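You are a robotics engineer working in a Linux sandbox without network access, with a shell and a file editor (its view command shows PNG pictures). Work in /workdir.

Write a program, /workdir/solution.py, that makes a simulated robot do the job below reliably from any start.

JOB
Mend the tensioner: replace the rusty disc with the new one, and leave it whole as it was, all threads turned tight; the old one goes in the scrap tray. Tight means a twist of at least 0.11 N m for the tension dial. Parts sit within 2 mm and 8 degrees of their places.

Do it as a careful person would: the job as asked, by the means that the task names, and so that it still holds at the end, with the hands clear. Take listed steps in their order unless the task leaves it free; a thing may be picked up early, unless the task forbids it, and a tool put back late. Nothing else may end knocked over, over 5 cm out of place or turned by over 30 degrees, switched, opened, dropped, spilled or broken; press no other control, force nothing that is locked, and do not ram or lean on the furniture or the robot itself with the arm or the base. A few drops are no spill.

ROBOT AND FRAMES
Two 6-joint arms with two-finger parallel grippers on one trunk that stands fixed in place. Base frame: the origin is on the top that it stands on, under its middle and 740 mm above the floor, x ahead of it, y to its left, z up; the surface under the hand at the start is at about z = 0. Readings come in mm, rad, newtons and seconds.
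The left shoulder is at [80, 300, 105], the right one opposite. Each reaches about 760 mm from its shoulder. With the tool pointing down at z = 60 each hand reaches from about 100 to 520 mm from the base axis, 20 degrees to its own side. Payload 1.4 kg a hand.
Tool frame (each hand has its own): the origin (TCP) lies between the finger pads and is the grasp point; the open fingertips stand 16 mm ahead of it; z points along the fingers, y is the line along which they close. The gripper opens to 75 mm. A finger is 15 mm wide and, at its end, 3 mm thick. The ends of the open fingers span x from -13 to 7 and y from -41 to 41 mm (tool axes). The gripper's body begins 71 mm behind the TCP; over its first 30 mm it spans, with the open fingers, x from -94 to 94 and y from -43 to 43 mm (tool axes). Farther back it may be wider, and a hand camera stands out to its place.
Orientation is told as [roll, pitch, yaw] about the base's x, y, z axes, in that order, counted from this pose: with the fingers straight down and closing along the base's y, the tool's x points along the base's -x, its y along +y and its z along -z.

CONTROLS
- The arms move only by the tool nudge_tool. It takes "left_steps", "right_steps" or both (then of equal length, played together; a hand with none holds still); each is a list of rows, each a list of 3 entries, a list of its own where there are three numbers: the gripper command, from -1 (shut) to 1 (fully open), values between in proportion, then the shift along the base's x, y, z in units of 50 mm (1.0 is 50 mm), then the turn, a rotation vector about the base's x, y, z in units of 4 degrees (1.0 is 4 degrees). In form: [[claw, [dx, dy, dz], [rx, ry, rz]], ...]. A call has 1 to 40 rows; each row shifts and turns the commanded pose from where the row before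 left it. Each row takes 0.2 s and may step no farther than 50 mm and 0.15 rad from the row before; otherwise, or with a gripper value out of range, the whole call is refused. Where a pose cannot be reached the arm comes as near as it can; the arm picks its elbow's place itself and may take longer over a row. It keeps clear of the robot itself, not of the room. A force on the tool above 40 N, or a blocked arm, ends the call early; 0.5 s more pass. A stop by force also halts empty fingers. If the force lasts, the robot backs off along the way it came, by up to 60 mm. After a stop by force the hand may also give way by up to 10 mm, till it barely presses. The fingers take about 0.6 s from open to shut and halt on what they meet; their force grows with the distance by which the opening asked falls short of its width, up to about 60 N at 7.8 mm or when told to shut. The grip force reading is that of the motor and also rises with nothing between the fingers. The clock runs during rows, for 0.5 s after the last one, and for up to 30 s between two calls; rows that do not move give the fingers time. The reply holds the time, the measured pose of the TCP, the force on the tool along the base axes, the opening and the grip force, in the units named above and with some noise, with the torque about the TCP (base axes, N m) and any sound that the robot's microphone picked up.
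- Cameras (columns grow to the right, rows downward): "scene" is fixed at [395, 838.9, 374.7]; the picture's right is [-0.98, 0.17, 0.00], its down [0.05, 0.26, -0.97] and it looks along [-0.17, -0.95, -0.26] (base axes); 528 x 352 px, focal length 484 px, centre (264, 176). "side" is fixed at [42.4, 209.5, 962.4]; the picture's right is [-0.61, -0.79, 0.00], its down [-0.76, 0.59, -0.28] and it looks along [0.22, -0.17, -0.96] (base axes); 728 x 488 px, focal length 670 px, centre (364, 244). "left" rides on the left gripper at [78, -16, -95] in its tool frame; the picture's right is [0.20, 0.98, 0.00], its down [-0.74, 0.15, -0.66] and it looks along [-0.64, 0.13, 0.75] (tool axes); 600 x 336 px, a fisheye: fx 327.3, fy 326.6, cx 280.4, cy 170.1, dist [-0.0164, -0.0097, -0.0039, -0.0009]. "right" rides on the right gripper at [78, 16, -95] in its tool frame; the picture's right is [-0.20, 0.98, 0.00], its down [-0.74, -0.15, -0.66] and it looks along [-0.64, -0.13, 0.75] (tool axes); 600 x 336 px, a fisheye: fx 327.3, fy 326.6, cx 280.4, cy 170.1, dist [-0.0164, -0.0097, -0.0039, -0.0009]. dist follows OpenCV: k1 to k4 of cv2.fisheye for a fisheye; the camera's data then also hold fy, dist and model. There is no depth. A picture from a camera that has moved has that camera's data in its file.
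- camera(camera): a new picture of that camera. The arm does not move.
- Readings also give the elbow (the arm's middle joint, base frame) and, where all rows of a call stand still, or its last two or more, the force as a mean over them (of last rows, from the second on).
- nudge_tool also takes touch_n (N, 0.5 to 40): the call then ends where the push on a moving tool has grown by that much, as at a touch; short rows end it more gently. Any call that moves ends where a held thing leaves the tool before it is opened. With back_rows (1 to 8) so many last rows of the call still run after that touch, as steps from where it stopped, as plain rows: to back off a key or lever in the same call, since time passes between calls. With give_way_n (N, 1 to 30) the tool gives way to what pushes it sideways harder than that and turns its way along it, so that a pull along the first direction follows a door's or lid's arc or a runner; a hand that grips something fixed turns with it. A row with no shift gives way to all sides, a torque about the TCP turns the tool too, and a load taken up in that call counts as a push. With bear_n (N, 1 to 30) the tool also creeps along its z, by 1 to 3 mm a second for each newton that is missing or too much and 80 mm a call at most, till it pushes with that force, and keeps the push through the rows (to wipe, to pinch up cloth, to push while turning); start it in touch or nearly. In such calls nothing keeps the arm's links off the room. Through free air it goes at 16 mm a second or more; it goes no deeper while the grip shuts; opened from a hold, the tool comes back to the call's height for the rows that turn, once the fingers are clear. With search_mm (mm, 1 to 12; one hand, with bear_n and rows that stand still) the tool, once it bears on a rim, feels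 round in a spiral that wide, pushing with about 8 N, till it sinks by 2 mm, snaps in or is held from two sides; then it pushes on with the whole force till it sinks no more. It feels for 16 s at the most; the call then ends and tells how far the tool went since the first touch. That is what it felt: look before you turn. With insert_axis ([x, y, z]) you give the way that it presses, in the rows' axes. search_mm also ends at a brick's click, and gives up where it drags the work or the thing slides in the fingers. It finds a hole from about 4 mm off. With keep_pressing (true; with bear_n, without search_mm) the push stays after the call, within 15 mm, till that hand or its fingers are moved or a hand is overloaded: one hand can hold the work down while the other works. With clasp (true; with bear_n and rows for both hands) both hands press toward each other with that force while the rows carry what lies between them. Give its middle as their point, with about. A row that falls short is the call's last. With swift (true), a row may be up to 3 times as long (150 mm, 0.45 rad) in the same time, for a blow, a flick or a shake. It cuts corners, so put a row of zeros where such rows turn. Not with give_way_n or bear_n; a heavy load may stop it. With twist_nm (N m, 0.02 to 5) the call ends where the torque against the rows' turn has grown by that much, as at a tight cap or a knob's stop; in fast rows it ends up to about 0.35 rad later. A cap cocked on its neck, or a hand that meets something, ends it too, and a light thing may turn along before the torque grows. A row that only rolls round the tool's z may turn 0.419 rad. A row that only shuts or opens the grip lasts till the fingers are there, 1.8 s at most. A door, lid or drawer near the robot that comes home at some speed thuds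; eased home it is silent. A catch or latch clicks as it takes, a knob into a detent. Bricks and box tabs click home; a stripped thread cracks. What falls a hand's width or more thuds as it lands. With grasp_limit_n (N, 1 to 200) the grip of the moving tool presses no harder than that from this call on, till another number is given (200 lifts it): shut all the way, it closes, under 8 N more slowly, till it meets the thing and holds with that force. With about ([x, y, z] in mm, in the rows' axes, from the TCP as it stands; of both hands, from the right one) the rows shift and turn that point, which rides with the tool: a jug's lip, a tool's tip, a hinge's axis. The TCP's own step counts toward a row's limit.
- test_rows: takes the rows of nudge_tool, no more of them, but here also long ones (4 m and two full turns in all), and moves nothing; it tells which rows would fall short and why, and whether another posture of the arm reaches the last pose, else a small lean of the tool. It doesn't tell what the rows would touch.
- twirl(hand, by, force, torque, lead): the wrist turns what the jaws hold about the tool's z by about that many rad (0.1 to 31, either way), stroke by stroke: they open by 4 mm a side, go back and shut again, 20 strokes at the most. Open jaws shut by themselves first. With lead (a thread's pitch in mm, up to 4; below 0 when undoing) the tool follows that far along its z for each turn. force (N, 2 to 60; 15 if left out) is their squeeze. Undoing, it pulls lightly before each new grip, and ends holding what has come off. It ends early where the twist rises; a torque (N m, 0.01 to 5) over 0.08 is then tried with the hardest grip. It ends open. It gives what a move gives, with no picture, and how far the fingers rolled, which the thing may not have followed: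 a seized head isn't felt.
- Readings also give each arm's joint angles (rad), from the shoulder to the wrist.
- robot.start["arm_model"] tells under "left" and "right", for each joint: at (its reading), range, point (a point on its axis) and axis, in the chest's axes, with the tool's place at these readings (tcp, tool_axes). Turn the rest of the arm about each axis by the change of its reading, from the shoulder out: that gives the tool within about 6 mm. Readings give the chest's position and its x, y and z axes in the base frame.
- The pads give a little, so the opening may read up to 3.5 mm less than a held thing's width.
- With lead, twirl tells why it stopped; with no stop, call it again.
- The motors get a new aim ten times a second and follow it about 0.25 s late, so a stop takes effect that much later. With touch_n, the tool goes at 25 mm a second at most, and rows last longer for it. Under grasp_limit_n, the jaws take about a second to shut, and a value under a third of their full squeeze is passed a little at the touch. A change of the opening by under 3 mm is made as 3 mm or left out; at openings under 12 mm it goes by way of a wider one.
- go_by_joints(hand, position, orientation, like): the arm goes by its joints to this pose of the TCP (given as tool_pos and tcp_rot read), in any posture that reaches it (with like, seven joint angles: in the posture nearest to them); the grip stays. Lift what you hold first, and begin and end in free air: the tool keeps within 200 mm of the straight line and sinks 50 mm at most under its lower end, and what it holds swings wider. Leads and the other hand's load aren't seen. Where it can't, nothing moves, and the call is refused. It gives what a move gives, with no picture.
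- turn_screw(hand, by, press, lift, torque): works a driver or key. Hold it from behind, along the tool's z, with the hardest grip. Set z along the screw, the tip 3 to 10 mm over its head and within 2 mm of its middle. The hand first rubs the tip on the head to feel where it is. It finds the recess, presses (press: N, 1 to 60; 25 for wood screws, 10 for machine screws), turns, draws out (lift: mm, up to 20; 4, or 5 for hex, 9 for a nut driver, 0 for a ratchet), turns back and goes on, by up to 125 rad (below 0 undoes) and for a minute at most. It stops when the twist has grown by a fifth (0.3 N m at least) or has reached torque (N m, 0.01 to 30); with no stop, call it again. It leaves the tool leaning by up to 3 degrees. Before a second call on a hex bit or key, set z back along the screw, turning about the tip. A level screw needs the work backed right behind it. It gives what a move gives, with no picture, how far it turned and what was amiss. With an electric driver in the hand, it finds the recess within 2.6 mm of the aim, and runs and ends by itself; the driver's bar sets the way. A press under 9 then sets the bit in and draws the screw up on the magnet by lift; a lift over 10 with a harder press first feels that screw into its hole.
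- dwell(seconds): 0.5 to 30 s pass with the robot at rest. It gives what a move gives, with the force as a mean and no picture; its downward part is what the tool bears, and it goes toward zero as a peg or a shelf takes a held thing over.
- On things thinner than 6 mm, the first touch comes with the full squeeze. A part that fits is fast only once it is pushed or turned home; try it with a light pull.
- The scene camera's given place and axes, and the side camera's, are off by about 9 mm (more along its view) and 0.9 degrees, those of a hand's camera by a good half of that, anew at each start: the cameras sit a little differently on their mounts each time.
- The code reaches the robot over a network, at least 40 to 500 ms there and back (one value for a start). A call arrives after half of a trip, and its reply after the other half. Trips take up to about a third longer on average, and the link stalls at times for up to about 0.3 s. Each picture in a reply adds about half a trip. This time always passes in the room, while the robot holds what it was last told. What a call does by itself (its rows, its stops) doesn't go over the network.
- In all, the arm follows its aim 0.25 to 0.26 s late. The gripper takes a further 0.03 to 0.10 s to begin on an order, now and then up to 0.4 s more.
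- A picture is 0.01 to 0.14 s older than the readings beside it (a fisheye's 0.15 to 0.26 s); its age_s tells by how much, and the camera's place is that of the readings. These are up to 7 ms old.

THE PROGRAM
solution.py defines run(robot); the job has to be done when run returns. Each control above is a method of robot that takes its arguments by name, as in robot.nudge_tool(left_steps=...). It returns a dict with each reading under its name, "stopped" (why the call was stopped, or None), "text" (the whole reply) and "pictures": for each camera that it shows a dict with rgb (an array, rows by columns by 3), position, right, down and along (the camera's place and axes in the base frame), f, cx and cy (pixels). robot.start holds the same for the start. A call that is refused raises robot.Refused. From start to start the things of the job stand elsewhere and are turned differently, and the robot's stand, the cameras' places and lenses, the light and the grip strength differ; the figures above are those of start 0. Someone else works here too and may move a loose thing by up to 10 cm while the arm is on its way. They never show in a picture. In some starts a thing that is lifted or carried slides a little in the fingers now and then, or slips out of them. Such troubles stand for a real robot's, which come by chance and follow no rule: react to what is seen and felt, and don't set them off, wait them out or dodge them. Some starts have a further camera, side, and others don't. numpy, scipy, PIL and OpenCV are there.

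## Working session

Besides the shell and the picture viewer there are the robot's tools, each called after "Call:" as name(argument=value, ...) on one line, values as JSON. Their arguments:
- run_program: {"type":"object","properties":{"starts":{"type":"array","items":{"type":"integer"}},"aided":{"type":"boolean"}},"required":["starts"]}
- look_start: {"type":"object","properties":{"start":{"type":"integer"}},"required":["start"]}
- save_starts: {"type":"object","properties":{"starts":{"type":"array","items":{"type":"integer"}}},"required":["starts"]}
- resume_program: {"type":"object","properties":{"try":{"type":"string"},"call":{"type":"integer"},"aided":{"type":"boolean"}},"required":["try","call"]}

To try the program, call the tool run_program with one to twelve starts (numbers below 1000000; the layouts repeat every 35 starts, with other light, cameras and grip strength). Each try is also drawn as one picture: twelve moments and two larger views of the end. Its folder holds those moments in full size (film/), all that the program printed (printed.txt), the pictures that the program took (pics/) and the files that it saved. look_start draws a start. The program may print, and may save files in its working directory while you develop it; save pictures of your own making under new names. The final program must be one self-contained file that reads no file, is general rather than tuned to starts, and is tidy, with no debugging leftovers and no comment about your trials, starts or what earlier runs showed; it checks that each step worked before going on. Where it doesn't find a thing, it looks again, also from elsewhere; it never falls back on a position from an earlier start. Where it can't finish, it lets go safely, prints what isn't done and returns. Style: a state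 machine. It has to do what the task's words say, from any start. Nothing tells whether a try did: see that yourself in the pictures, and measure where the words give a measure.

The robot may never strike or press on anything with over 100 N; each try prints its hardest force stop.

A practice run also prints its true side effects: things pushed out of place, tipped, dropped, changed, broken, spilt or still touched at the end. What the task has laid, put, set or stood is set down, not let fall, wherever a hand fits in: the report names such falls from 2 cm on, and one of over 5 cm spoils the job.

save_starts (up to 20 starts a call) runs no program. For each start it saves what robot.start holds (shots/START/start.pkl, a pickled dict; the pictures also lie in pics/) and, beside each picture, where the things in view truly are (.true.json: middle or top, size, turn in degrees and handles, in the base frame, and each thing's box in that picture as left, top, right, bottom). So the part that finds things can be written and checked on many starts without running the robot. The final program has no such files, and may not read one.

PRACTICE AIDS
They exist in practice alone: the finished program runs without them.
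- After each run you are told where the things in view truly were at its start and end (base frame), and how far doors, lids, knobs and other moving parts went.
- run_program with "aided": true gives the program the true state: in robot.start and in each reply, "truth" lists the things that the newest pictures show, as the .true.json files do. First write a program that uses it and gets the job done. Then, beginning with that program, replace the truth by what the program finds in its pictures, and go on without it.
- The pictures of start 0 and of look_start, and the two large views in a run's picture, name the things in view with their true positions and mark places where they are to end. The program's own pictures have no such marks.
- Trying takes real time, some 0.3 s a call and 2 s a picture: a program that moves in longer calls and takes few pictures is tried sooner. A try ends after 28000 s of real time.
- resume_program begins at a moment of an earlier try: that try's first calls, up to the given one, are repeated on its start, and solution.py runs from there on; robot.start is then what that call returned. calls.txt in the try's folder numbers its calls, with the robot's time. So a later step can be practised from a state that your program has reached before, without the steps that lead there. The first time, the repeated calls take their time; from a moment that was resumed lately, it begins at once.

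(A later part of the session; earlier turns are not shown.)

```bash
cd /workdir && cat src/e_job.py
```

```text
# ---------------------------------------------------------------- the job

HIGH = 146.0         # a TCP this high carries a part clear over the dials
OVER_POST = 140.0
LOW = 70.0
HOVER = 45.0
BOARD = 90.0         # the instruction board stands at least so far behind the posts, and leans back
BOARD_SLOPE = 0.48
SWINGS = np.arange(-4, 5) * 0.35
ROLL = 1.4           # the hand turns the dial from this far on one side to as far on the other
TIP = 0.6            # the hand leans this far either way to tip a part up
FLIP = 0.95          # and this far back to turn a disc over
PITCH = 1.0
GRIP = 28.0
TOUCH = 3.0
SNUG_NM = 0.1
TIGHT_NM = 0.28

# point: the middle of the part's underside in the tool's axes; lean: of the hand while the part is upright.
Held = namedtuple("Held", "part point lean")


class State(Enum):
    SURVEY = auto()
    CALIBRATE = auto()
    CHOOSE = auto()
    UNSCREW = auto()
    TAKE_OFF = auto()
    SHAKE_OFF = auto()
    PARK = auto()
    SCRAP = auto()
    SEARCH = auto()
    PICK = auto()
    PUT_ON = auto()
    SCREW_ON = auto()
    TIGHTEN = auto()
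    RECOVER = auto()
    GATHER = auto()
    TIP_UP = auto()
    LET_GO = auto()
    RETREAT = auto()
    DONE = auto()


ATTEMPTS = {State.CHOOSE: 60, State.TAKE_OFF: 60, State.SHAKE_OFF: 60, State.TIP_UP: 6}   # else 24 for a state


class Stuck(Exception):
    """The job cannot go on."""


class Slipped(Exception):
    """The part has left the fingers."""


def hand_points(width):
    """Points on the outside of the fingers, the gripper's body and the wrist, in the tool's axes."""
    fingers = finger_bodies(width)
    return np.vstack(fingers + [(body[:3] + body[3:]) / 2 for body in fingers]
                     + [grid((94, 23.5), (43, 21.5), (0, 1)) - 71 * UP,
                        [[-130, 0, -200], [-45, 50, -200], [-45, -50, -200]]])


def grip_pose(part, place, yaw, lean):
    """The tool's pose for taking a part whose underside is at place."""
    return tool_down(place + (part.clear + FINGER_FRONT * abs(np.sin(lean))) * UP, yaw, lean, (0.5, 0, FINGER_TIP))


def crowding(gaps):
    return (np.maximum(16 - gaps, 0) ** 2).sum()


def at_least(pose, z):
    return shifted(pose, max(0.0, z - pose[2, 3]) * UP)


class Job:
    """A state machine: each state is the method of that name, which returns the next state."""

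    def __init__(self, robot):
        self.robot = robot
        self.arms = [Arm(robot, side) for side in ("left", "right")]
        self.arm = None
        self.tensioner = None
        self.colour = None          # of the dial on the post that is mended
        self.post = None
        self.lean = 0.0             # with which the hand works at the post
        self.stack = []             # the parts on that post, from the bottom up
        self.mended = []            # and those that are to be there in the end
        self.old = None             # the rusty disc
        self.places = {}            # of the loose parts, by name
        self.fallen = set()         # names of those that may not stand upright
        self.levels = []            # points where the table was felt
        self.rest = None            # outlines, as last seen
        self.tray = None
        self.wanted = None
        self.found = None           # how the wanted part was last seen
        self.held = None
        self.scrapped = False
        self.tight = False

    def run(self):
        state, visits = State.SURVEY, Counter()
        while state is not State.DONE:
            visits[state] += 1
            try:
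                if visits[state] > ATTEMPTS.get(state, 24):
                    raise Stuck("too many attempts")
                state = getattr(self, state.name.lower())()
            except Slipped:
                state = State.RETREAT if state is State.LET_GO else State.RECOVER
            except (Stuck, self.robot.Refused) as trouble:
                print(f"Stopped in {state.name}: {trouble}")
                state = {State.LET_GO: State.RETREAT, State.RETREAT: State.DONE}.get(state, State.LET_GO)
        self.report()

    def report(self):
        undone = [text for text, done in (
            ("the rusty disc is not in the scrap tray", self.scrapped),
            ("the stack is not built up with the new disc", self.mended and self.stack == self.mended),
            ("the dial has not been turned tight", self.tight)) if not done]
        print("Not done: " + "; ".join(undone) + "." if undone else "The tensioner is mended.")

    # ---- seeing

    def tops(self):
        tops = dict.fromkeys(POSTS, DIAL_TOP)
        if self.colour:
            tops[self.colour] = self.stack[-1].seat + self.stack[-1].height
        return tops

    def held_pose(self):
        return self.arm.pose @ inv(tool_down(ORIGIN, 0, self.held.lean, self.held.point))

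    def look(self, at_tensioner=False):
        """A picture. One of the tensioner corrects the hand's pose; a held part is measured in the fingers."""
        picture = self.arm.picture()
        fingers = picture.hidden
        if self.held:
            body = drum(ORIGIN, self.held.part.radius, 0, self.held.part.height)
            picture.hidden = fingers | picture.cover([carry(inv(picture.pose) @ self.held_pose(), body)], 5)
        if at_tensioner:
            for rough in (False, True):
                fit = fit_tensioner(picture, inv(picture.pose) @ self.tensioner, self.tops(), rough)
                if fit.hits > 60 and fit.share > 0.65:
                    picture.pose = self.tensioner @ inv(fit.pose)
                    self.arm.correct(picture.pose)
                    break
        if self.held:
            fit = fit_part(picture, self.held.part, self.held_pose(), [2, 2, 0.15, 0.03, 0.03], hidden=fingers)
            if fit.share > 0.5:
                x, y, _ = carry(inv(self.arm.pose), fit.pose[:3, 3])
                self.held = self.held._replace(point=np.array([x, y if fit.hits > 15 else 0.0, self.held.point[2]]))
        return picture

    def dial_rise(self):
        """How far the dial stands above its seat, or None where it is not seen on the post."""
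        dial = self.mended[-1]
        fit = fit_part(self.look(at_tensioner=True), dial, upright(at_height(self.post, dial.seat + THREAD / 2)),
                       [0.3, 0.3, 3, 0.02, 0.02], grid((0, 1), (0, 1), (5, 0.5)))
        return fit.pose[2, 3] - dial.seat if fit.share > 0.6 else None

    def note_furniture(self, picture):
        """Remember the fullest views of the rest and of the tray."""
        for name, outline in (("rest", find_rest(picture)), ("tray", find_tray(picture))):
            known = getattr(self, name)
            if outline is not None and (known is None or cv2.contourArea(outline) > cv2.contourArea(known)):
                setattr(self, name, outline)

    def on_table(self, point, above=0.0):
        """The point, at the height at which the table was felt nearby."""
        weights = [1 / (apart(level, point) + 5) ** 3 for level in self.levels]
        felt = np.average([level[2] for level in self.levels], weights=weights) if weights else 0.0
        return at_height(point, felt + above)

    def taken(self, part, level):
        """Middles and radii of the circles on a level in which the part cannot be."""
        circles = [(place, 18) for name, place in self.places.items() if name != part.name]
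        circles += [(arm.foot, 90) for arm in self.arms]
        if self.rest is not None and part.name != "new disc":
            circles.append((middle_of(self.rest, 0), 30))
        if level > BASE_TOP:
            return circles + [(carry(self.tensioner, post), 15) for post in POSTS.values()]
        return circles + [(carry(self.tensioner, [x, 0, 0]), BASE_HALF[1]) for x in range(-50, 51, 25)]

    # ---- moving

    def room(self, pose, width, part=None, board=BOARD):
        """How far the hand, at this pose, stays from the posts, from all else but the part, and from the board."""
        things = [(carry(self.tensioner, post), 16, DIAL_TOP) for post in POSTS.values()]
        things += [(carry(self.tensioner, [x, 0, 0]), 48, 25) for x in (-62, -20, 20, 62)]
        things += [(place, 16, place[2] + 16) for name, place in self.places.items() if not part or name != part.name]
        things += [(middle_of(outline, 0), radius, 20) for outline, radius in ((self.rest, 25), (self.tray, 70))
                   if outline is not None]
        points = carry(pose, hand_points(width))
        gaps = [np.maximum(apart(points, middle) - radius, points[:, 2] - top).min() for middle, radius, top in things]
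        return np.array(gaps + [(board + BOARD_SLOPE * points[:, 2] - self.behind(points)).min()])

    def behind(self, points):
        """How far points lie behind the tensioner's posts."""
        return carry(inv(self.tensioner), points)[..., 1]

    def routes(self, goal):
        """Ways to the goal: a low one, a high one, and high ones that bend towards the arm's foot."""
        arm = self.arm
        for height in (LOW, HIGH):
            first, last = (arm.within_reach(at_least(pose, height)) for pose in (arm.pose, goal))
            yield [first, last]
        way = arm.path(first, last, 10)
        middle = way[len(way) // 2]
        for inwards in (45, 90):
            yield [first, arm.within_reach(shifted(middle, -inwards * heading(arm.azimuth(middle[:3, 3])))), last]

    def travel(self, goal):
        """Go up, across and down to the goal, by the first route that is clear, or else by the clearest."""
        arm, choices = self.arm, []
        for route in self.routes(goal):
            way = [pose for leg in zip(route, route[1:]) for pose in arm.path(*leg, 20)]
            choices.append((sum(crowding(self.room(pose, arm.opening)) for pose in way), route))
            if choices[-1][0] < 4:
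                break
        stopped = arm.move(*min(choices[1:] or choices, key=lambda choice: choice[0])[1], goal)
        self.check_grip()
        if stopped:
            raise Stuck(arm.reply["stopped"])

    def rise(self, by, **options):
        stopped = self.arm.move(shifted(self.arm.pose, by * UP), **{"pace": 10, **options})
        self.check_grip()
        return stopped

    def withdraw(self, arm, inward):
        """Draw a hand up and straight back; only then swing it, to look this far inwards from straight ahead."""
        azimuths = arm.azimuth(arm.pose[:3, 3]), -np.sign(arm.foot[1]) * inward
        folded = [tool_down(arm.foot + 130 * heading(azimuth) + 220 * UP, azimuth, 0.3) for azimuth in azimuths]
        arm.move(*map(arm.within_reach, [at_least(arm.pose, 165), *folded]))

    def stance(self, pose_for, place, width, part=None, leans=LEANS, swings=SWINGS):
        """The yaw and lean with which the hand best works at a place; pose_for(yaw, lean) is its pose there."""
        arm, choices = self.arm, []
        for swing in swings:
            yaw = arm.azimuth(place) + swing
            for lean in leans:
                pose = pose_for(yaw, lean)
                room = self.room(pose, width, part, max(BOARD, self.behind(place) + 45))
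                if room[:len(POSTS)].min() > 3 and arm.reaches(pose) and arm.reaches(shifted(pose, HOVER * UP)):
                    choices.append((crowding(room) + 10 * swing ** 2 + 200 * lean, yaw, lean, pose))
                    if room[:len(POSTS)].min() > 12:
                        break
        for _, yaw, lean, pose in sorted(choices, key=lambda choice: choice[0]):
            if arm.accepts(arm.within_reach(at_least(pose, HIGH)), shifted(pose, HOVER * UP), pose):
                return yaw, lean
        return None

    def view_of(self, point, swing, z=150.0, lean=0.0):
        """A pose at height z whose camera sees the point above the fingertips, or None."""
        arm = self.arm
        for lean in LEANS[LEANS >= lean]:
            pose = tool_down(z * UP, arm.azimuth(point) + swing, lean)
            eye, ray = carry(pose, arm.mount[:3, 3]), pose[:3, :3] @ [-0.42, 0, 0.91]
            pose = shifted(pose, at_height(point - eye - ray * (point[2] - eye[2]) / ray[2], 0))
            if arm.reaches(pose):
                clear = self.room(pose, FULL_OPEN).min() > 12 and self.behind(pose[:3, 3]) < 80
                return pose if clear and arm.accepts(arm.within_reach(at_least(pose, HIGH)), pose) else None
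        return None

    def views(self, first):
        """Pictures that cover the table, each with the point that it is aimed at: first that one, then the nearest."""
        arm = self.arm
        unseen = at_height(first, 0) + grid((600, 30), (600, 30), (0, 1))
        radius = apart(unseen, arm.foot)
        unseen = unseen[(radius > 70) & (radius < 520) & (unseen[:, 0] > arm.foot[0] - 30)
                        & (self.behind(unseen) < 150)]
        while len(unseen):
            point = unseen[np.argmin(apart(unseen, first))]
            poses = (self.view_of(point + aside * heading(arm.azimuth(point)), swing * np.sign(arm.foot[1]))
                     for aside, swing in ((0, 0), (0, 0.7), (0, -0.7), (60, 1.2), (60, -1.2), (100, 1.4), (100, -1.4)))
            pose = next((pose for pose in poses if pose is not None), None)
            if pose is not None:
                self.travel(pose)
                picture = self.look()
                yield picture, point
                bodies = [carry(inv(picture.pose) @ self.tensioner, body) for body in tensioner_bodies(self.tops())]
                picture.hidden = picture.hidden | picture.cover(bodies, 2)
                whole = picture.shows(unseen[:, None] + grid((25, 25), (25, 25), (0, 1))).all(1)
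                unseen = unseen[~whole | (apart(unseen, point) > 150)]
            unseen = unseen[apart(unseen, point) > 45]

    # ---- holding

    def check_grip(self):
        if self.held and self.arm.width < self.held.part.width - 5:
            raise Slipped

    def holding(self, place, yaw, lean=None):
        """The tool's pose that brings the held part's underside to a place."""
        return tool_down(place, yaw, self.held.lean if lean is None else lean, self.held.point)

    def take_hold(self, part, place, lean):
        """Shut the fingers on the part that stands at place; tells whether they have it."""
        self.arm.shut(GRIP)
        if part.width - 4 < self.arm.width < part.width + 2:
            self.held = Held(part, carry(inv(self.arm.pose), place) * [1, 0, 1], lean)
        return self.held is not None

    def open_and_rise(self, z):
        """Open the fingers a little and draw the hand up to this height."""
        self.held = None
        self.arm.open(max(self.arm.width, 14) + 14)
        self.rise(max(0.0, z - self.arm.pose[2, 3]))

    def set_down(self, place, yaw, lean=None, feel_from=12):
        """Lower the held part till it stands, let go and draw back; where it stood is returned."""
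        arm = self.arm
        arm.move(self.holding(place + feel_from * UP, yaw, lean), pace=12)
        for _ in range(3):
            self.check_grip()
< truncated lines 318-482 >
... - 60) / 4,
                   apart(spots, ORIGIN) - 190]
        margins += [apart(local, post) - 122 for post in POSTS.values()]
        margins += [apart(spots, place) - 58 for place in self.places.values()]
        margins += [[-45 - depth_in(outline, spot) for spot in spots]
                    for outline in (self.rest, self.tray) if outline is not None]
        lack = np.maximum(-np.min(margins, 0), 0)
        spots = spots[np.argsort(apart(spots, self.post) + 25 * lack + 1e4 * (lack > 14))[:(lack <= 14).sum()]]
        while len(spots):
            yield self.on_table(spots[0])
            spots = spots[apart(spots, spots[0]) > 35]

    def park(self):
        """Stand the held part on a bare spot of the table."""
        part = self.held.part
        for spot in self.parking_spots():
            stance = self.stance(lambda yaw, lean: self.holding(spot, yaw), spot, part.width + 14,
                                 leans=[self.held.lean])
            if stance is None:
                continue
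            self.travel(self.holding(spot + 70 * UP, stance[0]))
            if is_bare(self.look(), spot, 30):
                stands = self.set_down(spot, stance[0])
                self.levels.append(stands)
                self.places[part.name], self.wanted = stands, part
                return State.CHOOSE if find_part(self.look(), [part], stands, 10) else State.SEARCH
        raise Stuck(f"there is no room for the {part.name}")

    def scrap(self):
        """Lay the rusty disc in the middle of the tray."""
        part = self.held.part
        for picture, _ in self.views(self.post if self.tray is None else middle_of(self.tray, 0)):
            tray = find_tray(picture)
            if tray is not None:
                break
        else:
            raise Stuck("the scrap tray is not in sight")
        known, self.tray = self.tray, tray
        spot = self.on_table(middle_of(tray, 0), TRAY_FLOOR)
        if known is None or apart(spot, middle_of(known, 0)) > 15:
            return State.SCRAP
        stance = self.stance(lambda yaw, lean: self.holding(spot, yaw, lean), spot, part.width + 14)
        if stance is None:
            raise Stuck("the scrap tray is out of reach")
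        self.travel(self.holding(spot + 60 * UP, *stance))
        if is_outside_tray(self.look(), spot):
            return State.SCRAP
        stands = self.set_down(spot, *stance)
        picture = self.look()
        self.scrapped = not is_missing(picture, part, stands) and not is_outside_tray(picture, stands)
        self.places[self.old.name], self.wanted = stands, self.old
        return State.CHOOSE if self.scrapped else State.SEARCH

    # ---- states: putting together

    def surfaces(self, picture, point):
        """The middles and half widths of the level areas on which a part may be in a picture aimed at a point."""
        rest = find_rest(picture)
        if rest is not None:
            yield self.on_table(middle_of(rest, 0), REST_TOP), 22
        for x in (-50, 0, 50) if self.fallen else ():
            yield carry(self.tensioner, [x, 0, PLATE_TOP]), 26
        yield self.on_table(point), 150

    def sightings(self, part):
        """All that looks like the part, view by view, beginning where it was last; a new part lies on the rest."""
        shapes, tried = postures(part) if part.name in self.fallen else [part], []
        first = self.places.get(part.name, self.post if self.rest is None else middle_of(self.rest, 0))
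        for picture, point in self.views(first):
            self.note_furniture(picture)
            for middle, reach in self.surfaces(picture, point):
                while found := find_part(picture, shapes, middle, reach, self.taken(part, middle[2]) + tried):
                    yield found
                    tried.append((found.place, 10))
            if part.name not in self.places and self.rest is not None and apart(middle_of(self.rest, 0), first) > 15:
                yield from self.sightings(part)
                return

    def second_look(self, part, place):
        """What another point of view shows of a part that fell to this place, or None."""
        for z, swing in product((place[2] + 80, 150), (0, 0.7, -0.7)):
            pose = self.view_of(place, swing, z)
            if pose is not None and norm(gap(pose, self.arm.pose) * LEVER) > 50:
                self.travel(pose)
                return find_part(self.look(), postures(part), place, 12, self.taken(part, place[2]))
        return None

    def search(self):
        """Look over the table for the wanted part; where it is not seen standing, look again in case it fell."""
        part = self.wanted
        self.arm.opening = FULL_OPEN
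        for found in self.sightings(part):
            self.found = self.second_look(part, found.place) if part.name in self.fallen else found
            if self.found:
                break
        else:
            if part.name in self.fallen:
                raise Stuck(f"the {part.name} is not in sight")
            self.fallen.add(part.name)
            return State.SEARCH
        self.places[part.name] = self.found.place
        if part == self.old and self.tray is not None and depth_in(self.tray, self.found.place) > 15:
            self.scrapped = True
        elif self.found.part != part:
            return State.GATHER
        self.fallen.discard(part.name)
        return State.CHOOSE

    def feel_level(self, beyond):
        """Go towards a pose till the fingertips touch; the height at which they did is returned."""
        self.arm.move(beyond, pace=2, touch_n=TOUCH)
        self.rise(-4, pace=2)
        return carry(self.arm.pose, np.vstack(finger_bodies(self.arm.width)))[:, 2].min()

    def stance_at(self, part, swings=SWINGS):
        """The stance for taking up a loose part: if it can be, one with which the hand also reaches the post."""
        place = self.places[part.name]
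        for leans in (LEANS[LEANS >= self.lean], [0.0], [-0.3], [-0.6]):
            stance = self.stance(lambda yaw, lean: grip_pose(part, place, yaw, lean), place, 2 * part.radius + 20,
                                 part, leans, swings)
            if stance is not None:
                return stance
        raise Stuck(f"the {part.name} is out of reach")

    def take_up(self, part, yaw, lean):
        """Take a loose part up from where it is; tells whether the hand has it."""
        arm, place = self.arm, self.places[part.name]
        arm.opening = 2 * part.radius + 20
        self.travel(shifted(grip_pose(part, place, yaw, lean), HOVER * UP))
        found = find_part(self.look(), [part], place, 25, self.taken(part, place[2]))
        if not found:
            return False
        goal = grip_pose(part, found.place, yaw, lean)
        arm.move(shifted(goal, 25 * UP), shifted(goal, 6 * UP), pace=10)
        level = self.feel_level(shifted(goal, -(part.clear + 10) * UP))
        if level > place[2] + 14:
            self.open_and_rise(OVER_POST)
            return False
        place = at_height(found.place, max(level, place[2] - 5))
        for _ in range(5):
            arm.move(grip_pose(part, place, yaw, lean), pace=3)
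            place = self.places[part.name] = follow_part(self.look(), part, place, found.yaw)
            miss = gap(grip_pose(part, place, yaw, lean), arm.pose)
            if norm(miss[:2]) < 1.3 and abs(miss[2]) < 0.8:
                break
        if not self.take_hold(part, place, lean):
            self.open_and_rise(place[2] + LOW)
            return False
        del self.places[part.name]
        self.look()
        self.rise(20)
        return True

    def pick(self):
        """Take the wanted part up; one that the hand cannot hold upright at the post is first stood elsewhere."""
        if not self.take_up(self.wanted, *self.stance_at(self.wanted)):
            return State.SEARCH
        if self.wanted == self.old:
            return State.SCRAP
        return State.PUT_ON if self.held.lean >= self.lean else State.PARK

    def line_up(self):
        """Bring the hole of the held part just over the post's tip, coming from above."""
        for above in (6, 4.5, 3.5, 3, 2.5, 2.5, 2.5):
            self.look(at_tensioner=True)
            miss = carry(self.arm.pose, self.held.point) - at_height(self.post, POST_TOP)
            if norm(miss[:2]) < 0.55 and 0 < miss[2] < 7:
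                return
            self.arm.move(self.holding(at_height(self.post, POST_TOP + above), self.arm.azimuth(self.post)), pace=6)
            self.check_grip()

    def take_as_on_tip(self, z):
        """The part, thought to be at z, stands on the post's tip: it has slid along the camera's line of sight."""
        sight = self.held.point - self.arm.mount[:3, 3]
        self.held = self.held._replace(point=self.held.point + sight * np.clip(z - POST_TOP, -2, 8) / sight[2])

    def put_on(self):
        """Thread the held part onto the post and lower it to its seat."""
        arm, part = self.arm, self.held.part
        yaw, is_dial = arm.azimuth(self.post), part == self.mended[-1]
        seat = part.seat + is_dial * THREAD
        self.travel(arm.within_reach(self.holding(at_height(self.post, POST_TOP + 14), yaw)))
        self.line_up()
        for attempt in range(8):
            arm.move(self.holding(at_height(self.post, seat - 7), yaw), pace=2, touch_n=TOUCH + attempt // 2 * 2)
            self.check_grip()
            self.look(at_tensioner=True)
            z = carry(arm.pose, self.held.point)[2]
            if z < min(seat + 2.5 + attempt, POST_TOP - 3):
                break
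            if z > POST_TOP - 3:
                self.take_as_on_tip(z)
                self.rise(5)
                self.line_up()
        else:
            self.slide_to(POST_TOP + 10)
            return State.PARK
        if is_dial:
            arm.move(self.at_dial(-ROLL, THREAD - 2), start=self.at_dial(0, THREAD))
        self.stack.append(part)
        self.open_and_rise(OVER_POST)
        return State.CHOOSE

    def screw_on(self):
        """Run the dial down its thread with a light grip till it is snug."""
        arm, dial = self.arm, self.mended[-1]
        self.reach_down(dial, THREAD / 2)
        rise = self.dial_rise()
        if rise is None:
            raise Stuck("the dial is not on its post")
        for _ in range(14):
            arm.move(self.at_dial(ROLL, rise))
            arm.shut(GRIP / 2)
            snug = arm.move(self.at_dial(-ROLL, rise - 1.2), start=self.at_dial(ROLL, rise), twist_nm=SNUG_NM)
            arm.open(dial.width + 16)
            rise = max(0.0, rise - PITCH * ROLL / np.pi)
            if snug:
                break
        arm.move(self.at_dial(0, rise))
        rise = self.dial_rise()
        return State.TIGHTEN if rise is not None and rise < 0.8 else State.SCREW_ON

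    def tighten(self):
        """Turn the dial slowly till the twist stops the hand, and once more to see that it holds."""
        arm, dial = self.arm, self.mended[-1]
        arm.move(self.at_dial(0.8, 0))
        arm.shut(1.3 * GRIP)
        stops = 0
        for _ in range(3):
            roll = wrapped(bearing(-arm.pose[:3, 0]) - arm.azimuth(self.post))
            arm.move(self.at_dial(roll - 0.8, -0.1), start=self.at_dial(roll, 0), pace=5, twist_nm=TIGHT_NM)
            stops = stops + 1 if "torque" in (arm.reply["stopped"] or "") else 0
            if stops == 2:
                break
        arm.open(dial.width + 16)
        arm.move(self.at_dial(0, 0))
        rise = self.dial_rise()
        self.tight = stops == 2 and rise is not None and rise < 0.8
        return State.RETREAT if self.tight else State.SCREW_ON

    # ---- states: troubles and the end

    def recover(self):
        """Find out where a part that left the fingers has gone: feel for it on the post, or else search."""
        part = next(part for part in self.mended + [self.old] if part.name == self.held.part.name)
        lost_at = self.arm.pose[:3, 3]
        if self.stack[-1] == part:
            self.stack.pop()
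        self.open_and_rise(OVER_POST)
        if apart(lost_at, self.post) < 70 and part.seat == self.tops()[self.colour]:
            self.reach_down(part)
            there = self.take_hold(part, at_height(self.post, part.seat), self.lean)
            self.open_and_rise(OVER_POST)
            if there:
                self.stack.append(part)
                return State.CHOOSE
        self.places[part.name], self.wanted = self.on_table(lost_at), part
        self.fallen.add(part.name)
        return State.SEARCH

    def gather(self):
        """Take up a part that does not stand as it should."""
        part, place, yaw, _ = self.found
        swings = wrapped(yaw - self.arm.azimuth(place) + np.array([0, np.pi])) if part.lying else SWINGS
        if not self.take_up(part, *self.stance_at(part, swings)):
            return State.SEARCH
        return State.SCRAP if self.wanted == self.old else State.TIP_UP

    def tipping_places(self, part, leans):
        """Spots and yaws at which the hand can take all these leans over a part, the roomiest first."""
        arm, choices = self.arm, []
        for spot, swing in product(islice(self.parking_spots(), 15), (-1.75, -1.4, 1.4, 1.75)):
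            yaw = arm.azimuth(spot) + swing
            poses = [grip_pose(part, spot + z * UP, yaw, lean) for lean in leans for z in (HOVER, 0, HOVER)]
            if all(map(arm.reaches, poses)):
                crowded = sum(crowding(self.room(pose, 2 * part.radius + 20)) for pose in poses)
                choices.append((crowded, spot, yaw, poses))
        for _, spot, yaw, poses in sorted(choices, key=lambda choice: choice[0]):
            if arm.accepts(*poses):
                yield spot, yaw

    def tip_up(self):
        """Tip the held part over: lay it in the open, take it leaning one way and put it down leaning the other."""
        part = self.held.part
        back = -FLIP if "disc" in part.name else -TIP
        for spot, yaw in self.tipping_places(part, (self.held.lean, TIP, back)):
            self.travel(self.holding(spot + 70 * UP, yaw))
            if is_bare(self.look(), spot, 30):
                self.places[part.name] = spot = self.set_down(spot, yaw)
                if self.take_up(part, yaw, TIP):
                    self.rise(45)
                    self.places[part.name] = self.on_table(self.set_down(spot + 10 * UP, yaw, back, feel_from=45))
                return State.SEARCH
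        raise Stuck(f"there is no room to tip the {part.name} up")

    def let_go(self):
        """Stand a held part on the table before giving up."""
        if self.held:
            self.park()
        return State.RETREAT

    def retreat(self):
        if self.arm:
            if not self.held:
                self.arm.open(max(self.arm.width, 48))
            self.arm.move(at_least(self.arm.pose, OVER_POST), pace=10)
            self.withdraw(self.arm, 0.0)
        return State.DONE


def run(robot):
    Job(robot).run()
```

```bash
cd /workdir && sed -n 312,490p src/e_job.py
```

```text
    def set_down(self, place, yaw, lean=None, feel_from=12):
        """Lower the held part till it stands, let go and draw back; where it stood is returned."""
        arm = self.arm
        arm.move(self.holding(place + feel_from * UP, yaw, lean), pace=12)
        for _ in range(3):
            self.check_grip()
            arm.move(self.holding(place - 12 * UP, yaw, lean), pace=2, touch_n=TOUCH)
            self.check_grip()
            stands = carry(arm.pose, self.held.point)
            if stands[2] < place[2] + 5:
                break
        self.open_and_rise(arm.pose[2, 3] + HOVER - 10)
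        return stands

    # ---- states: finding the work

    def overviews(self):
        """Pictures of the table: from the fixed cameras, and then also from each hand as it swings round."""
        fixed = [name for name in ("side", "scene") if name in self.robot.start["pictures"]]
        for name in fixed:
            yield Picture(self.robot.camera(camera=name)["pictures"][name])
        for arm in self.arms:
            for inward in (0.55, 0.25, 0.85, 1.15, 0.4, 0.7, 1.0, 0.0, -0.3):
                self.withdraw(arm, inward)
                picture = arm.picture()
                arm.measure_mount(picture)
                yield picture
                yield Picture(self.robot.camera(camera="scene")["pictures"]["scene"])

    def survey(self):
        """Look for the tensioner, and give the job to the nearer hand."""
        for arm in self.arms:
            arm.forget()
        for picture in self.overviews():
            fit = max(find_tensioner(picture), key=lambda fit: fit.hits, default=None)
            if fit and fit.hits > 110 and fit.share > 0.6:
                pose = picture.pose @ fit.pose
                self.tensioner = upright(at_height(carry(pose, 50 * UP), 0), bearing(pose[:3, 0]))
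                self.arm = min(self.arms, key=lambda arm: apart(arm.foot, pose[:3, 3]))
                self.arm.move(self.arm.within_reach(at_least(self.arm.pose, 165)))
                return State.CALIBRATE
        raise Stuck("the tensioner is not in sight")

    def calibrate(self):
        """View the tensioner from several sides, to learn the arm's errors and which disc is rusty."""
        arm, middle = self.arm, carry(self.tensioner, 20 * UP)
        rust = {(colour, index): [] for colour in POSTS for index in FLANGES}
        for view in (None, (0, 165, 0.3), (-0.9, 150, 0.4), (0.9, 150, 0.4), (0.5, 155, 0), (-0.5, 155, 0)):
            if view:
                pose = self.view_of(middle, *view)
                if pose is None:
                    continue
                self.travel(pose)
            picture = arm.picture()
            arm.measure_mount(picture)
            fits = find_tensioner(picture) + [
                fit_tensioner(picture, inv(picture.pose) @ self.tensioner, self.tops(), rough=True)]
            fit = max(fits, key=lambda fit: fit.hits)
            if fit.hits > 100 and fit.share > 0.65:
                picture.pose = self.tensioner @ inv(fit.pose)
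                arm.calibrate(picture.pose)
                self.note_furniture(picture)
                for colour, index in rust:
                    rust[colour, index] += rust_on(picture, carry(self.tensioner, POSTS[colour] + FLANGES[index] * UP))
        if len(arm.sightings) < 3 or not arm.mount_shifts:
            return State.SURVEY
        rust = {disc: np.median(values or [0]) for disc, values in rust.items()}
        self.colour, index = max(rust, key=rust.get)
        self.post = carry(self.tensioner, POSTS[self.colour])
        self.stack = stack_of(self.colour)
        self.mended = list(self.stack)
        self.old = self.stack[index] = rusty(self.stack[index])
        self.mended[index] = self.mended[index]._replace(name="new disc")
        above = at_height(self.post, POST_TOP + 28)
        self.lean = next((lean for lean in LEANS if arm.reaches(tool_down(above, arm.azimuth(above), lean))), None)
        if self.lean is None:
            raise Stuck("the tensioner is out of reach")
        return State.CHOOSE

    def choose(self):
        """The next step, from where the parts are."""
        if self.old in self.stack:
            return State.UNSCREW if len(self.stack) == len(self.mended) else State.TAKE_OFF
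        if self.scrapped and self.stack == self.mended:
            return State.SCREW_ON
        self.wanted = self.mended[len(self.stack)] if self.scrapped else self.old
        return State.PICK if self.wanted.name in self.places else State.SEARCH

    # ---- states: taking apart

    def reach_down(self, part, rise=0.0):
        """Bring the open fingers round a part on the post."""
        arm = self.arm
        goal = grip_pose(part, at_height(self.post, part.seat + rise), arm.azimuth(self.post), self.lean)
        arm.opening = part.width + 16
        self.travel(arm.within_reach(at_least(goal, OVER_POST)))
        self.look(at_tensioner=True)
        arm.move(at_least(goal, OVER_POST - 4), shifted(goal, 5 * UP), pace=10)
        for _ in range(5):
            self.look(at_tensioner=True)
            miss = gap(goal, arm.pose)
            if norm(miss[:2]) < 1.2 and abs(miss[2]) < 0.8:
                break
            arm.move(goal, pace=3, touch_n=2 * TOUCH)

    def at_dial(self, roll, rise):
        dial = self.mended[-1]
        return grip_pose(dial, at_height(self.post, dial.seat + rise + 1), self.arm.azimuth(self.post) + roll,
                         self.lean)

    def unscrew(self):
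        """Turn the dial back stroke by stroke till a light pull brings it off."""
        arm, dial = self.arm, self.stack[-1]
        self.reach_down(dial, 1)
        for stroke in range(20):
            before, after = (min(THREAD, turns * PITCH * ROLL / np.pi) for turns in (stroke, stroke + 1))
            arm.move(self.at_dial(-ROLL, before))
            if not self.take_hold(dial, at_height(self.post, dial.seat + before), self.lean):
                self.open_and_rise(OVER_POST)
                return State.UNSCREW
            arm.move(self.at_dial(ROLL, after), start=self.at_dial(-ROLL, before))
            z = arm.pose[2, 3]
            if not self.rise(11, pace=2.5, touch_n=TOUCH) and arm.pose[2, 3] > z + 6:
                self.stack.pop()
                self.travel(self.holding(at_height(self.post, POST_TOP + 10), arm.azimuth(self.post)))
                self.look(at_tensioner=True)
                return State.PARK
            self.held = None
            arm.open(dial.width + 16)
        raise Stuck("the dial does not come off")

    def take_off(self):
        """Lift the top part off the post, and see on the way that the next one stays behind."""
        arm, part, below = self.arm, self.stack[-1], self.stack[-2]
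        self.reach_down(part)
        if not self.take_hold(part, at_height(self.post, part.seat), self.lean):
            if arm.width < POST_WIDTH + 2:
                self.stack.pop()
            self.open_and_rise(OVER_POST)
            return State.CHOOSE
        self.stack.pop()
        self.look(at_tensioner=True)
        self.slide_to(min(part.seat + 28, POST_TOP - 4))
        if is_missing(self.look(at_tensioner=True), below, at_height(self.post, below.seat)):
            return State.SHAKE_OFF
        self.slide_to(POST_TOP + 8)
        return State.SCRAP if part == self.old else State.PARK

    def slide_to(self, z):
        """Bring the underside of the held part along the post to this height."""
        self.arm.move(self.holding(at_height(self.post, z), self.arm.azimuth(self.post)), pace=7)
        self.check_grip()

    def shake_off(self):
        """The next part clings to the held one: let both spin back onto their seats, which parts them."""
        arm, part = self.arm, self.held.part
        self.slide_to(part.seat + 12)
        self.stack.append(part)
        self.held = None
        roll = np.r_[ORIGIN, 0.14 * UP]
        rows = [arm.row(-roll)] * 3 + [arm.row(roll)] * 2
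        arm.opening = part.width + 16
        arm.nudge(rows + [arm.row(roll)] * 3 + [arm.row(-roll)] * 2)
        return State.TAKE_OFF

    def parking_spots(self):
        """Places for a part, away from all that is known to be there: the roomy and the near ones first."""
        arm = self.arm
        spots = self.post + grid((420, 12), (420, 12), (0, 1))
        local, radius = carry(inv(self.tensioner), spots), apart(spots, arm.foot)
        margins = [radius - 175, (360 - radius) / 3, (20 - local[:, 1]) / 4, (spots[:, 0] - arm.foot[0] - 60) / 4,
                   apart(spots, ORIGIN) - 190]
        margins += [apart(local, post) - 122 for post in POSTS.values()]
        margins += [apart(spots, place) - 58 for place in self.places.values()]
        margins += [[-45 - depth_in(outline, spot) for spot in spots]
                    for outline in (self.rest, self.tray) if outline is not None]
        lack = np.maximum(-np.min(margins, 0), 0)
        spots = spots[np.argsort(apart(spots, self.post) + 25 * lack + 1e4 * (lack > 14))[:(lack <= 14).sum()]]
        while len(spots):
```

```bash
cd /workdir && cat src/d_arm.py && cat dev/dev.py && cat exp/drop2.py && cat tools/sum.sh tools/lg.sh
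```

```text
# ---------------------------------------------------------------- the arm

FULL_OPEN = 75.0
LEANS = np.arange(0, 0.9, 0.06)
LEVER = np.array([1, 1, 1, 200, 200, 200])   # weighs turns against shifts


class Arm:
    """One arm with its hand camera. Its poses are the true ones, as far as the pictures have shown them."""

    def __init__(self, robot, side):
        self.robot, self.side = robot, side
        model = robot.start["arm_model"][side]
        chest = frame(nearest_rotation(np.transpose(robot.start["chest axes"])), robot.start["chest position"])
        self.used = np.flatnonzero(norm(model["axis"], axis=1))
        axes = np.array(model["axis"])[self.used] @ chest[:3, :3].T
        self.axes = axes / norm(axes, axis=1)[:, None]
        self.pivots = carry(chest, model["point"])[self.used]
        self.zero = np.array(model["at"])[self.used]
        self.limits = np.array(model["range"])[self.used].T
        self.tool = chest @ frame(nearest_rotation(np.transpose(model["tool_axes"])), model["tcp"])
        self.foot = at_height(self.pivots[0], 0)
        self.forget()
        self.opening = FULL_OPEN
        self.note(robot.start)
        picture = Picture(robot.start["pictures"][side])
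        self.mount = inv(self.read) @ picture.pose   # the camera's pose in the tool's axes
        self.given_mount, self.mount_shifts = self.mount, []
        self.measure_mount(picture)

    # ---- kinematics

    def chain(self, joints):
        """The tool's pose for these joint angles, and its derivatives."""
        moved, axes, pivots = np.eye(4), [], []
        for axis, pivot, angle in zip(self.axes, self.pivots, joints - self.zero):
            axes.append(moved[:3, :3] @ axis)
            pivots.append(carry(moved, pivot))
            rot = turn(axis * angle)
            moved = moved @ frame(rot, pivot - rot @ pivot)
        pose = moved @ self.tool
        return pose, np.hstack([np.cross(axes, pose[:3, 3] - np.array(pivots)), axes]).T

    def modelled(self, joints):
        pose, slope = self.chain(joints + self.errors[:6])
        return shifted(pose, self.errors[6:]), slope

    def trim_at(self, pose):
        return self.trim * np.exp(-(apart(pose[:3, 3], self.trim_place) / 70) ** 2)

    def joints_for(self, pose, joints, margin=0.0):
        """Joint readings for a true pose, and whether they reach it."""
        goal = shifted(pose, -self.trim_at(pose))
        for _ in range(25):
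            now, slope = self.modelled(joints)
            miss, slope = gap(goal, now) * LEVER, slope * LEVER[:, None]
            if norm(miss) < 0.05:
                return joints, True
            step = np.linalg.solve(slope.T @ slope + 25 * np.eye(6), slope.T @ miss)
            before, joints = joints, np.clip(joints + step / max(1, 2 * abs(step).max()),
                                             self.limits[0] + margin, self.limits[1] - margin)
            if abs(joints - before).max() < 1e-4:
                break
        return joints, False

    def reaches(self, pose):
        return self.joints_for(pose, self.zero, margin=0.02)[1]

    def within_reach(self, pose):
        """The pose, leant outwards no more than the arm needs to reach it."""
        axis = heading(self.azimuth(pose[:3, 3]) - np.pi / 2)
        leant = (shifted(pose, np.r_[ORIGIN, lean * axis]) for lean in LEANS)
        return next(filter(self.reaches, leant), pose)

    def azimuth(self, point):
        return bearing(point - self.foot)

    def measure_mount(self, picture):
        fit = fit_mount(picture, self.width, self.given_mount)
        if fit.hits > 42:
            self.mount_shifts.append(fit.x)
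            self.mount = shifted(self.given_mount, np.median(self.mount_shifts, 0))

    def forget(self):
        self.errors = np.zeros(9)       # of the six joint readings and of the foot's place
        self.sightings = []             # joint readings, and where the camera truly was
        self.trim = np.zeros(6)         # what those errors left unexplained at the last sighting
        self.trim_place = self.foot

    def calibrate(self, camera):
        """Add a sighting of the camera at this true pose, and find the errors that explain all sightings."""
        self.sightings.append((self.joints, camera))
        prior = np.diag(0.5 / np.array([0.04] * 6 + [25.0] * 3))
        for _ in range(3):
            slopes, misses = [prior], [-prior @ self.errors]
            for joints, seen in self.sightings:
                now, slope = self.modelled(joints)
                slopes.append(np.hstack([slope, np.eye(6)[:, :3]]) * LEVER[:, None])
                misses.append(gap(seen @ inv(self.mount), now) * LEVER)
            self.errors = self.errors + np.linalg.lstsq(np.vstack(slopes), np.concatenate(misses), rcond=None)[0]
        self.correct(camera)

    def correct(self, camera):
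        """Take it that the camera is now at this pose."""
        pose = camera @ inv(self.mount)
        self.trim, self.trim_place = gap(pose, self.modelled(self.joints)[0]), pose[:3, 3]

    # ---- readings

    def note(self, reply):
        self.reply = reply
        self.read = frame(Rotation.from_euler("xyz", reply[f"{self.side}_tcp_rot"]).as_matrix() @ DOWN,
                          reply[f"{self.side}_tool_pos"])
        joints = np.array(reply[f"{self.side}_joint angles"])[self.used]
        now, slope = self.chain(joints)
        self.joints = joints + np.linalg.lstsq(slope, gap(self.read, now), rcond=None)[0]
        self.width = reply[f"{self.side}_grip_width"]

    @property
    def pose(self):
        pose = self.modelled(self.joints)[0]
        return shifted(pose, self.trim_at(pose))

    def picture(self):
        picture = Picture(self.robot.camera(camera=self.side)["pictures"][self.side])
        picture.pose = self.pose @ self.mount
        picture.hidden = picture.cover([carry(inv(self.mount), body) for body in finger_bodies(self.width)], 2)
        return picture

    # ---- moves

    def path(self, start, goal, pace):
        """Poses from start to goal that swing round the arm's foot, one for each row."""
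        azimuths = [self.azimuth(pose[:3, 3]) for pose in (start, goal)]
        first, last = (inv(upright(self.foot, angle)) @ pose for angle, pose in zip(azimuths, (start, goal)))
        swing, change = wrapped(azimuths[1] - azimuths[0]), gap(last, first)
        length = np.hypot(norm(change[:3]), swing * max(first[0, 3], last[0, 3]))
        count = int(max(length, 230 * norm(change[3:] + swing * UP)) / pace) + 1
        return [upright(self.foot, azimuths[0] + swing * i / count) @ shifted(first, change * i / count)
                for i in range(1, count + 1)]

    def rows(self, goals, pace, start=None):
        poses = [self.pose if start is None else start]
        for goal in goals:
            poses += self.path(poses[-1], goal, pace)
        joints, aims, rows = self.joints, [], []
        for pose in poses:
            joints = self.joints_for(pose, joints)[0]
            aims.append(self.chain(joints)[0])
        for before, after in zip(aims, aims[1:]):
            step = gap(after, before)
            count = int(max(norm(step[:3]) / 48, norm(step[3:]) / 0.145)) + 1
            rows += [self.row(step / count)] * count
        return rows

    def row(self, step=np.zeros(6)):
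        return [2 * self.opening / FULL_OPEN - 1, (step[:3] / 50).tolist(), (np.degrees(step[3:]) / 4).tolist()]

    def nudge(self, rows, **options):
        """Play rows; tells whether they were stopped."""
        for first in range(0, len(rows), 40):
            self.note(self.robot.nudge_tool(**{f"{self.side}_steps": rows[first:first + 40]}, **options))
            if self.reply["stopped"]:
                return True
        return False

    def move(self, *goals, pace=30.0, start=None, **options):
        """Go through the goals. The rows count from start, if given, and else from where the tool is."""
        return self.nudge(self.rows(goals, pace, start) + [self.row()], **options)

    def accepts(self, *goals):
        """Whether the robot can go through the goals without meeting its own body."""
        rows = self.rows(goals, 45.0)[:40]
        return "fall short" not in self.robot.test_rows(**{f"{self.side}_steps": rows})["text"]

    def open(self, width):
        self.opening = min(width, FULL_OPEN)
        self.nudge([self.row()])

    def shut(self, force):
        self.opening = 0.0
        self.nudge([self.row()], grasp_limit_n=force)




# ================= development hooks
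import pickle, builtins, time as _time, os, traceback
np.set_printoptions(precision=2, suppress=True, linewidth=200)
_log=None; _calls=[0]; _job=[None]
def log(*a):
    global _log
    _log=_log or open('log.txt','w',buffering=1); builtins.print(*a,file=_log)
class Spy:
    def __init__(s,r): s.r=r; s.start=r.start; s.Refused=r.Refused; s.truth=None
    def __getattr__(s,k):
        f=getattr(s.r,k)
        def g(**kw):
            _calls[0]+=1; out=f(**kw)
            if k=='camera': s.last_cam=out
            if k=='test_rows' and 'fall short' in out['text']: log('    test_rows:',out['text'][:300].replace('\n',' | '))
            return out
        return g
def _wrap(cls,name,after):
    f=getattr(cls,name)
    def g(self,*a,**k):
        out=f(self,*a,**k); after(self,out,*a,**k); return out
    setattr(cls,name,g)
def _nudged(s,out,rows,**k):
    P=s.pose; r=s.reply
    extra=[f'{q}:{str(v)[:150]}' for q,v in r.items() if 'reach' in q or 'sound' in q or 'heard' in q or 'microphone' in q]
    log(f"  #{_calls[0]} t{r['time']} {s.side[0]} n{len(rows)}",P[:3,3].round(1),'tilt',np.degrees(P[:2,2]).round(1),'F',r[s.side+'_wrist_force'],'Tz',r[s.side+'_wrist_torque'][2],'w',s.width,*[f'{a}={b}' for a,b in k.items()],(r['stopped'] or '')[11:75],*extra)
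_wrap(Arm,'nudge',_nudged)
def _pictured(s,p):
    j=_job[0]; c=s.robot.last_cam
    pickle.dump(dict(pictures=c['pictures'],truth=c.get('truth'),cam=p.pose,mount=s.mount,width=s.width,joints=s.joints,pose=s.pose,W=j.tensioner,state=j._state,
        held=j.held and (j.held.part.name,j.held.point,j.held.lean),places=dict(j.places)),open(f'{_calls[0]:03d}.pkl','wb'))
_wrap(Arm,'picture',_pictured)
_ft=fit_tensioner
def fit_tensioner(p,g,tops,rough=False):
    f=_ft(p,g,tops,rough); _job[0]._ft=f
    if _job[0]._state not in('SURVEY','CALIBRATE') and (rough or f.hits<90): log('    tens',rough,f.hits,round(f.share,2))
    return f
_fp=fit_part; _fps=[]
def fit_part(p,part,guess,sigma,moves=None,hidden=None):
    f=_fp(p,part,guess,sigma,moves,hidden); _job[0]._fp=f; _fps.append(f); return f
def _looked(s,p,at_tensioner=False):
    t=f'    #{_calls[0]} look'
    if at_tensioner: t+=f' tens {s._ft.hits} tcp-post {(s.arm.pose[:3,3]-s.post).round(2)} trim {s.arm.trim[:3].round(1)}{np.degrees(s.arm.trim[3:]).round(1)}'
    if s.held:
        t+=f' held {s._fp.hits}/{s._fp.share:.2f} pt {s.held.point}'
        if at_tensioner: t+=f' rel {carry(s.arm.pose,s.held.point)-s.post}'
    log(t)
_wrap(Job,'look',_looked)
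_fnd=find_part
def find_part(p,part,near,reach,others=()):
    o=_fnd(p,part,near,reach,others); f=getattr(_job[0],'_fp',None); log('    find',part[0].name,len(part),near,reach,'->',o and (o.place,round(np.degrees(o.yaw)),round(o.share,2),'lying' if o.part.lying else o.part.face)); return o
_bare=is_bare
def is_bare(p,s,r):
    o=_bare(p,s,r); log('    bare',s,o); return o
_wrap(Arm,'measure_mount',lambda s,o,p:log('    mount',s.side,len(s.mount_shifts),s.mount_shifts and s.mount_shifts[-1]*[1,1,1,57,57,57]))
_wrap(Arm,'calibrate',lambda s,o,c:log('    calib',np.degrees(s.errors[:6]),s.errors[6:],'trim',s.trim[:3],np.degrees(s.trim[3:])))
_wrap(Job,'stance',lambda s,o,f,place,width,*a,**k:log('    stance',place,o and np.degrees([wrapped(o[0]-s.arm.azimuth(place)),o[1]]).round(),o and ('postgap',s.room(f(*o),width)[:2].min().round())))
_wrap(Job,'set_down',lambda s,o,*a,**k:log('    stands',o))
_wrap(Job,'dial_rise',lambda s,o:log('    rise dial',o and round(o,2),s._fp.hits,round(s._fp.share,2)))
_wrap(Job,'take_as_on_tip',lambda s,o,z:log('    ON TIP',round(z,2),s.held.point))
_wrap(Job,'feel_level',lambda s,o,z:log('    level',round(o,2),'expected',round(s.places[s.wanted.name][2],2)))
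_im=is_missing
def is_missing(p,part,place):
    o=_im(p,part,place); f=place+face_of(part,32); f=f[p.shows(f)]; log('    missing',part.name,o,len(f),len(f) and round(p.has_colour(part.colour,f).mean(),2)); return o
_wrap(Job,'calibrate',lambda s,o:log('    tensioner',s.tensioner[:3,3],np.degrees(bearing(s.tensioner[:3,0])),s.colour,s.old and s.old.seat,'lean',s.lean,'rest',s.rest is not None and cv2.minAreaRect(s.rest),'tray',s.tray is not None and cv2.minAreaRect(s.tray)))
def _freeze(j):
    nm=lambda p:p and p.name
    d={k:v for k,v in vars(j).items() if k not in('robot','arms','arm','_ft','_fp','found')}
    d.update(stack=[nm(p) for p in j.stack],mended=[nm(p) for p in j.mended],old=j.old and j.old.seat,wanted=nm(j.wanted),held=j.held and (nm(j.held.part),*j.held[1:]))
    d['arms']=[{k:v for k,v in vars(a).items() if k!='robot'} for a in j.arms]; d['arm']=j.arm and j.arms.index(j.arm); return d
DEFAULTS=dict(fallen=set(),mistaken=[])
def _thaw(d,robot):
    j=Job.__new__(Job); vars(j).update(globals().get('DEFAULTS',{})); vars(j).update(d); j.robot=robot; j.arms=[]
    for v in d['arms']:
        a=Arm.__new__(Arm); vars(a).update(v); a.robot=robot; j.arms.append(a)
    j.arm=None if d['arm'] is None else j.arms[d['arm']]
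    if j.colour:
        S=stack_of(j.colour); base=[p for p in S if p.seat==d['old']][0]; j.old=rusty(base)
        P={p.name:p for p in S+[j.old,base._replace(name='new disc')]}
        j.stack=[P[n] for n in d['stack']]; j.mended=[P[n] for n in d['mended']]; j.wanted=P.get(d['wanted']); j.held=d['held'] and Held(P[d['held'][0]],*d['held'][1:])
    return j
def _state_hook(name):
    f=getattr(Job,name)
    def g(s):
        s._state=name.upper()
        if name!='choose':
            log(f'== {name.upper()} at call {_calls[0]}',s.held.part.name if s.held else s.wanted.name if s.wanted and name in('pick','search') else '')
            pickle.dump(_freeze(s),open(f'state{_calls[0]:03d}.pk','wb'))
            if name in globals().get('STOP_AT',()): return State.DONE
        return f(s)
    setattr(Job,name,g)
for _s in State:
    if _s is not State.DONE: _state_hook(_s.name.lower())
def run(robot):
    robot=Spy(robot); t=_time.process_time()
    if globals().get('RESUME'):
        d=pickle.loads(RESUME[1]); _calls[0]=RESUME[0]; j=_job[0]=_thaw(d,robot); first=State[d['_state']]
        j.survey=lambda:(vars(j).pop('survey'),first)[1]
    else:
        _job[0]=j=Job(robot)
    try: j.run()
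    except Exception: log(traceback.format_exc()); raise
    log('cpu',_time.process_time()-t)
    for c in robot.start['pictures']:
        if c in('scene','side') or j.arm and c==j.arm.side:
            o=robot.camera(camera=c); log('END',c,[(t.get('name'),t.get('middle')) for t in o.get('truth') or []])
_ot=is_outside_tray
def is_outside_tray(p,s):
    o=_ot(p,s); ring=np.vstack([arc("",s,r,24).points for r in (22,30)]); ring=ring[p.shows(ring)]; log('    outside tray',o,len(ring),len(ring) and round(p.has_colour(TRAY_RED,ring).mean(),2)); return o
_routes=Job.routes
def _r(s,g):
    for i,r in enumerate(_routes(s,g)):
        if i>1: log('    route',i)
        yield r
Job.routes=_r
_fol=follow_part
def follow_part(p,part,place,yaw):
    o=_fol(p,part,place,yaw); f=_job[0]._fp; log('    follow',part.name,o-place,f.hits,round(f.share,2)); return o

# practice only: let chosen parts fall in mid-travel
_travel=Job.travel
def _dropping(s,goal):
    key=s.held and (s._state,s.held.part.name)
    if key in DROPS:
        frac=DROPS.pop(key); arm=s.arm
        first,last=(arm.within_reach(at_least(p,HIGH)) for p in (arm.pose,goal))
        way=arm.path(first,last,10); k=min(len(way)-1,int(frac*len(way)))
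        arm.move(first); part=s.held.part
        rows=arm.rows([way[k]],25); arm.opening=part.width+10
        rows+=arm.rows([way[min(len(way)-1,k+4)]],25,way[k]); arm.nudge(rows); arm.shut(GRIP)
        log('    DROPPED',key,'at',way[k][:3,3]); s.check_grip()
    return _travel(s,goal)
Job.travel=_dropping
def _told(s,o):
    for c in('side','scene'):
        if c in s.robot.start['pictures']:
            log('    TRUTH',[(x['name'],x.get('centre') or x.get('middle'),x.get('tilt')) for x in s.robot.camera(camera=c).get('truth') or [] if x['name'] not in('leaflet',)]); break
_wrap(Job,'recover',_told); _wrap(Job,'tip_up',_told)
#!/bin/bash
# sum.sh RUN... : states and notable events
for r in "$@"; do echo "#### $r"; grep -E "^==|missing.*True|ON TIP|rise |left the|level |tensioner \[|heard|out of reach|Error" /workdir/runs/$r/log.txt | sed -E 's/^== ([A-Z_]+) at call ([0-9]+) ?(.*)/\1@\2(\3)/; s/tension //; s/^ +//; s/ t[0-9.]+ [lr] n.* w / w/; s/\(\)//; s/tensioner \[.*lean/lean/; s/ rest .*//; s/expected /\//; s/rise [a-z ]+ ([-0-9N])/rise \1/' | cut -c1-130 | tr '\n' ' ' | sed -E 's/ +/ /g'; echo; done
#!/bin/bash
# lg.sh RUN FROM TO : compact log between call numbers
awk -v a=$2 -v b=$3 '{ if (match($0,/#[0-9]+/)) c=substr($0,RSTART+1,RLENGTH-1)+0; if (c>=a && c<=b) print }' /workdir/runs/$1/log.txt | sed -E 's/ t[0-9.]+ [lr] / /; s/ Tz [-0-9.]+//; s/row ([0-9]+) \((left|right) hand\): /STOP\1 /; s/the force on the tool changed.*//; s/ trim \[[^]]*\]\[[^]]*\]//; s/ +/ /g; s/\[ /[/g; s/touch_n/tn/; s/grasp_limit_n/gl/' | cut -c1-200
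```

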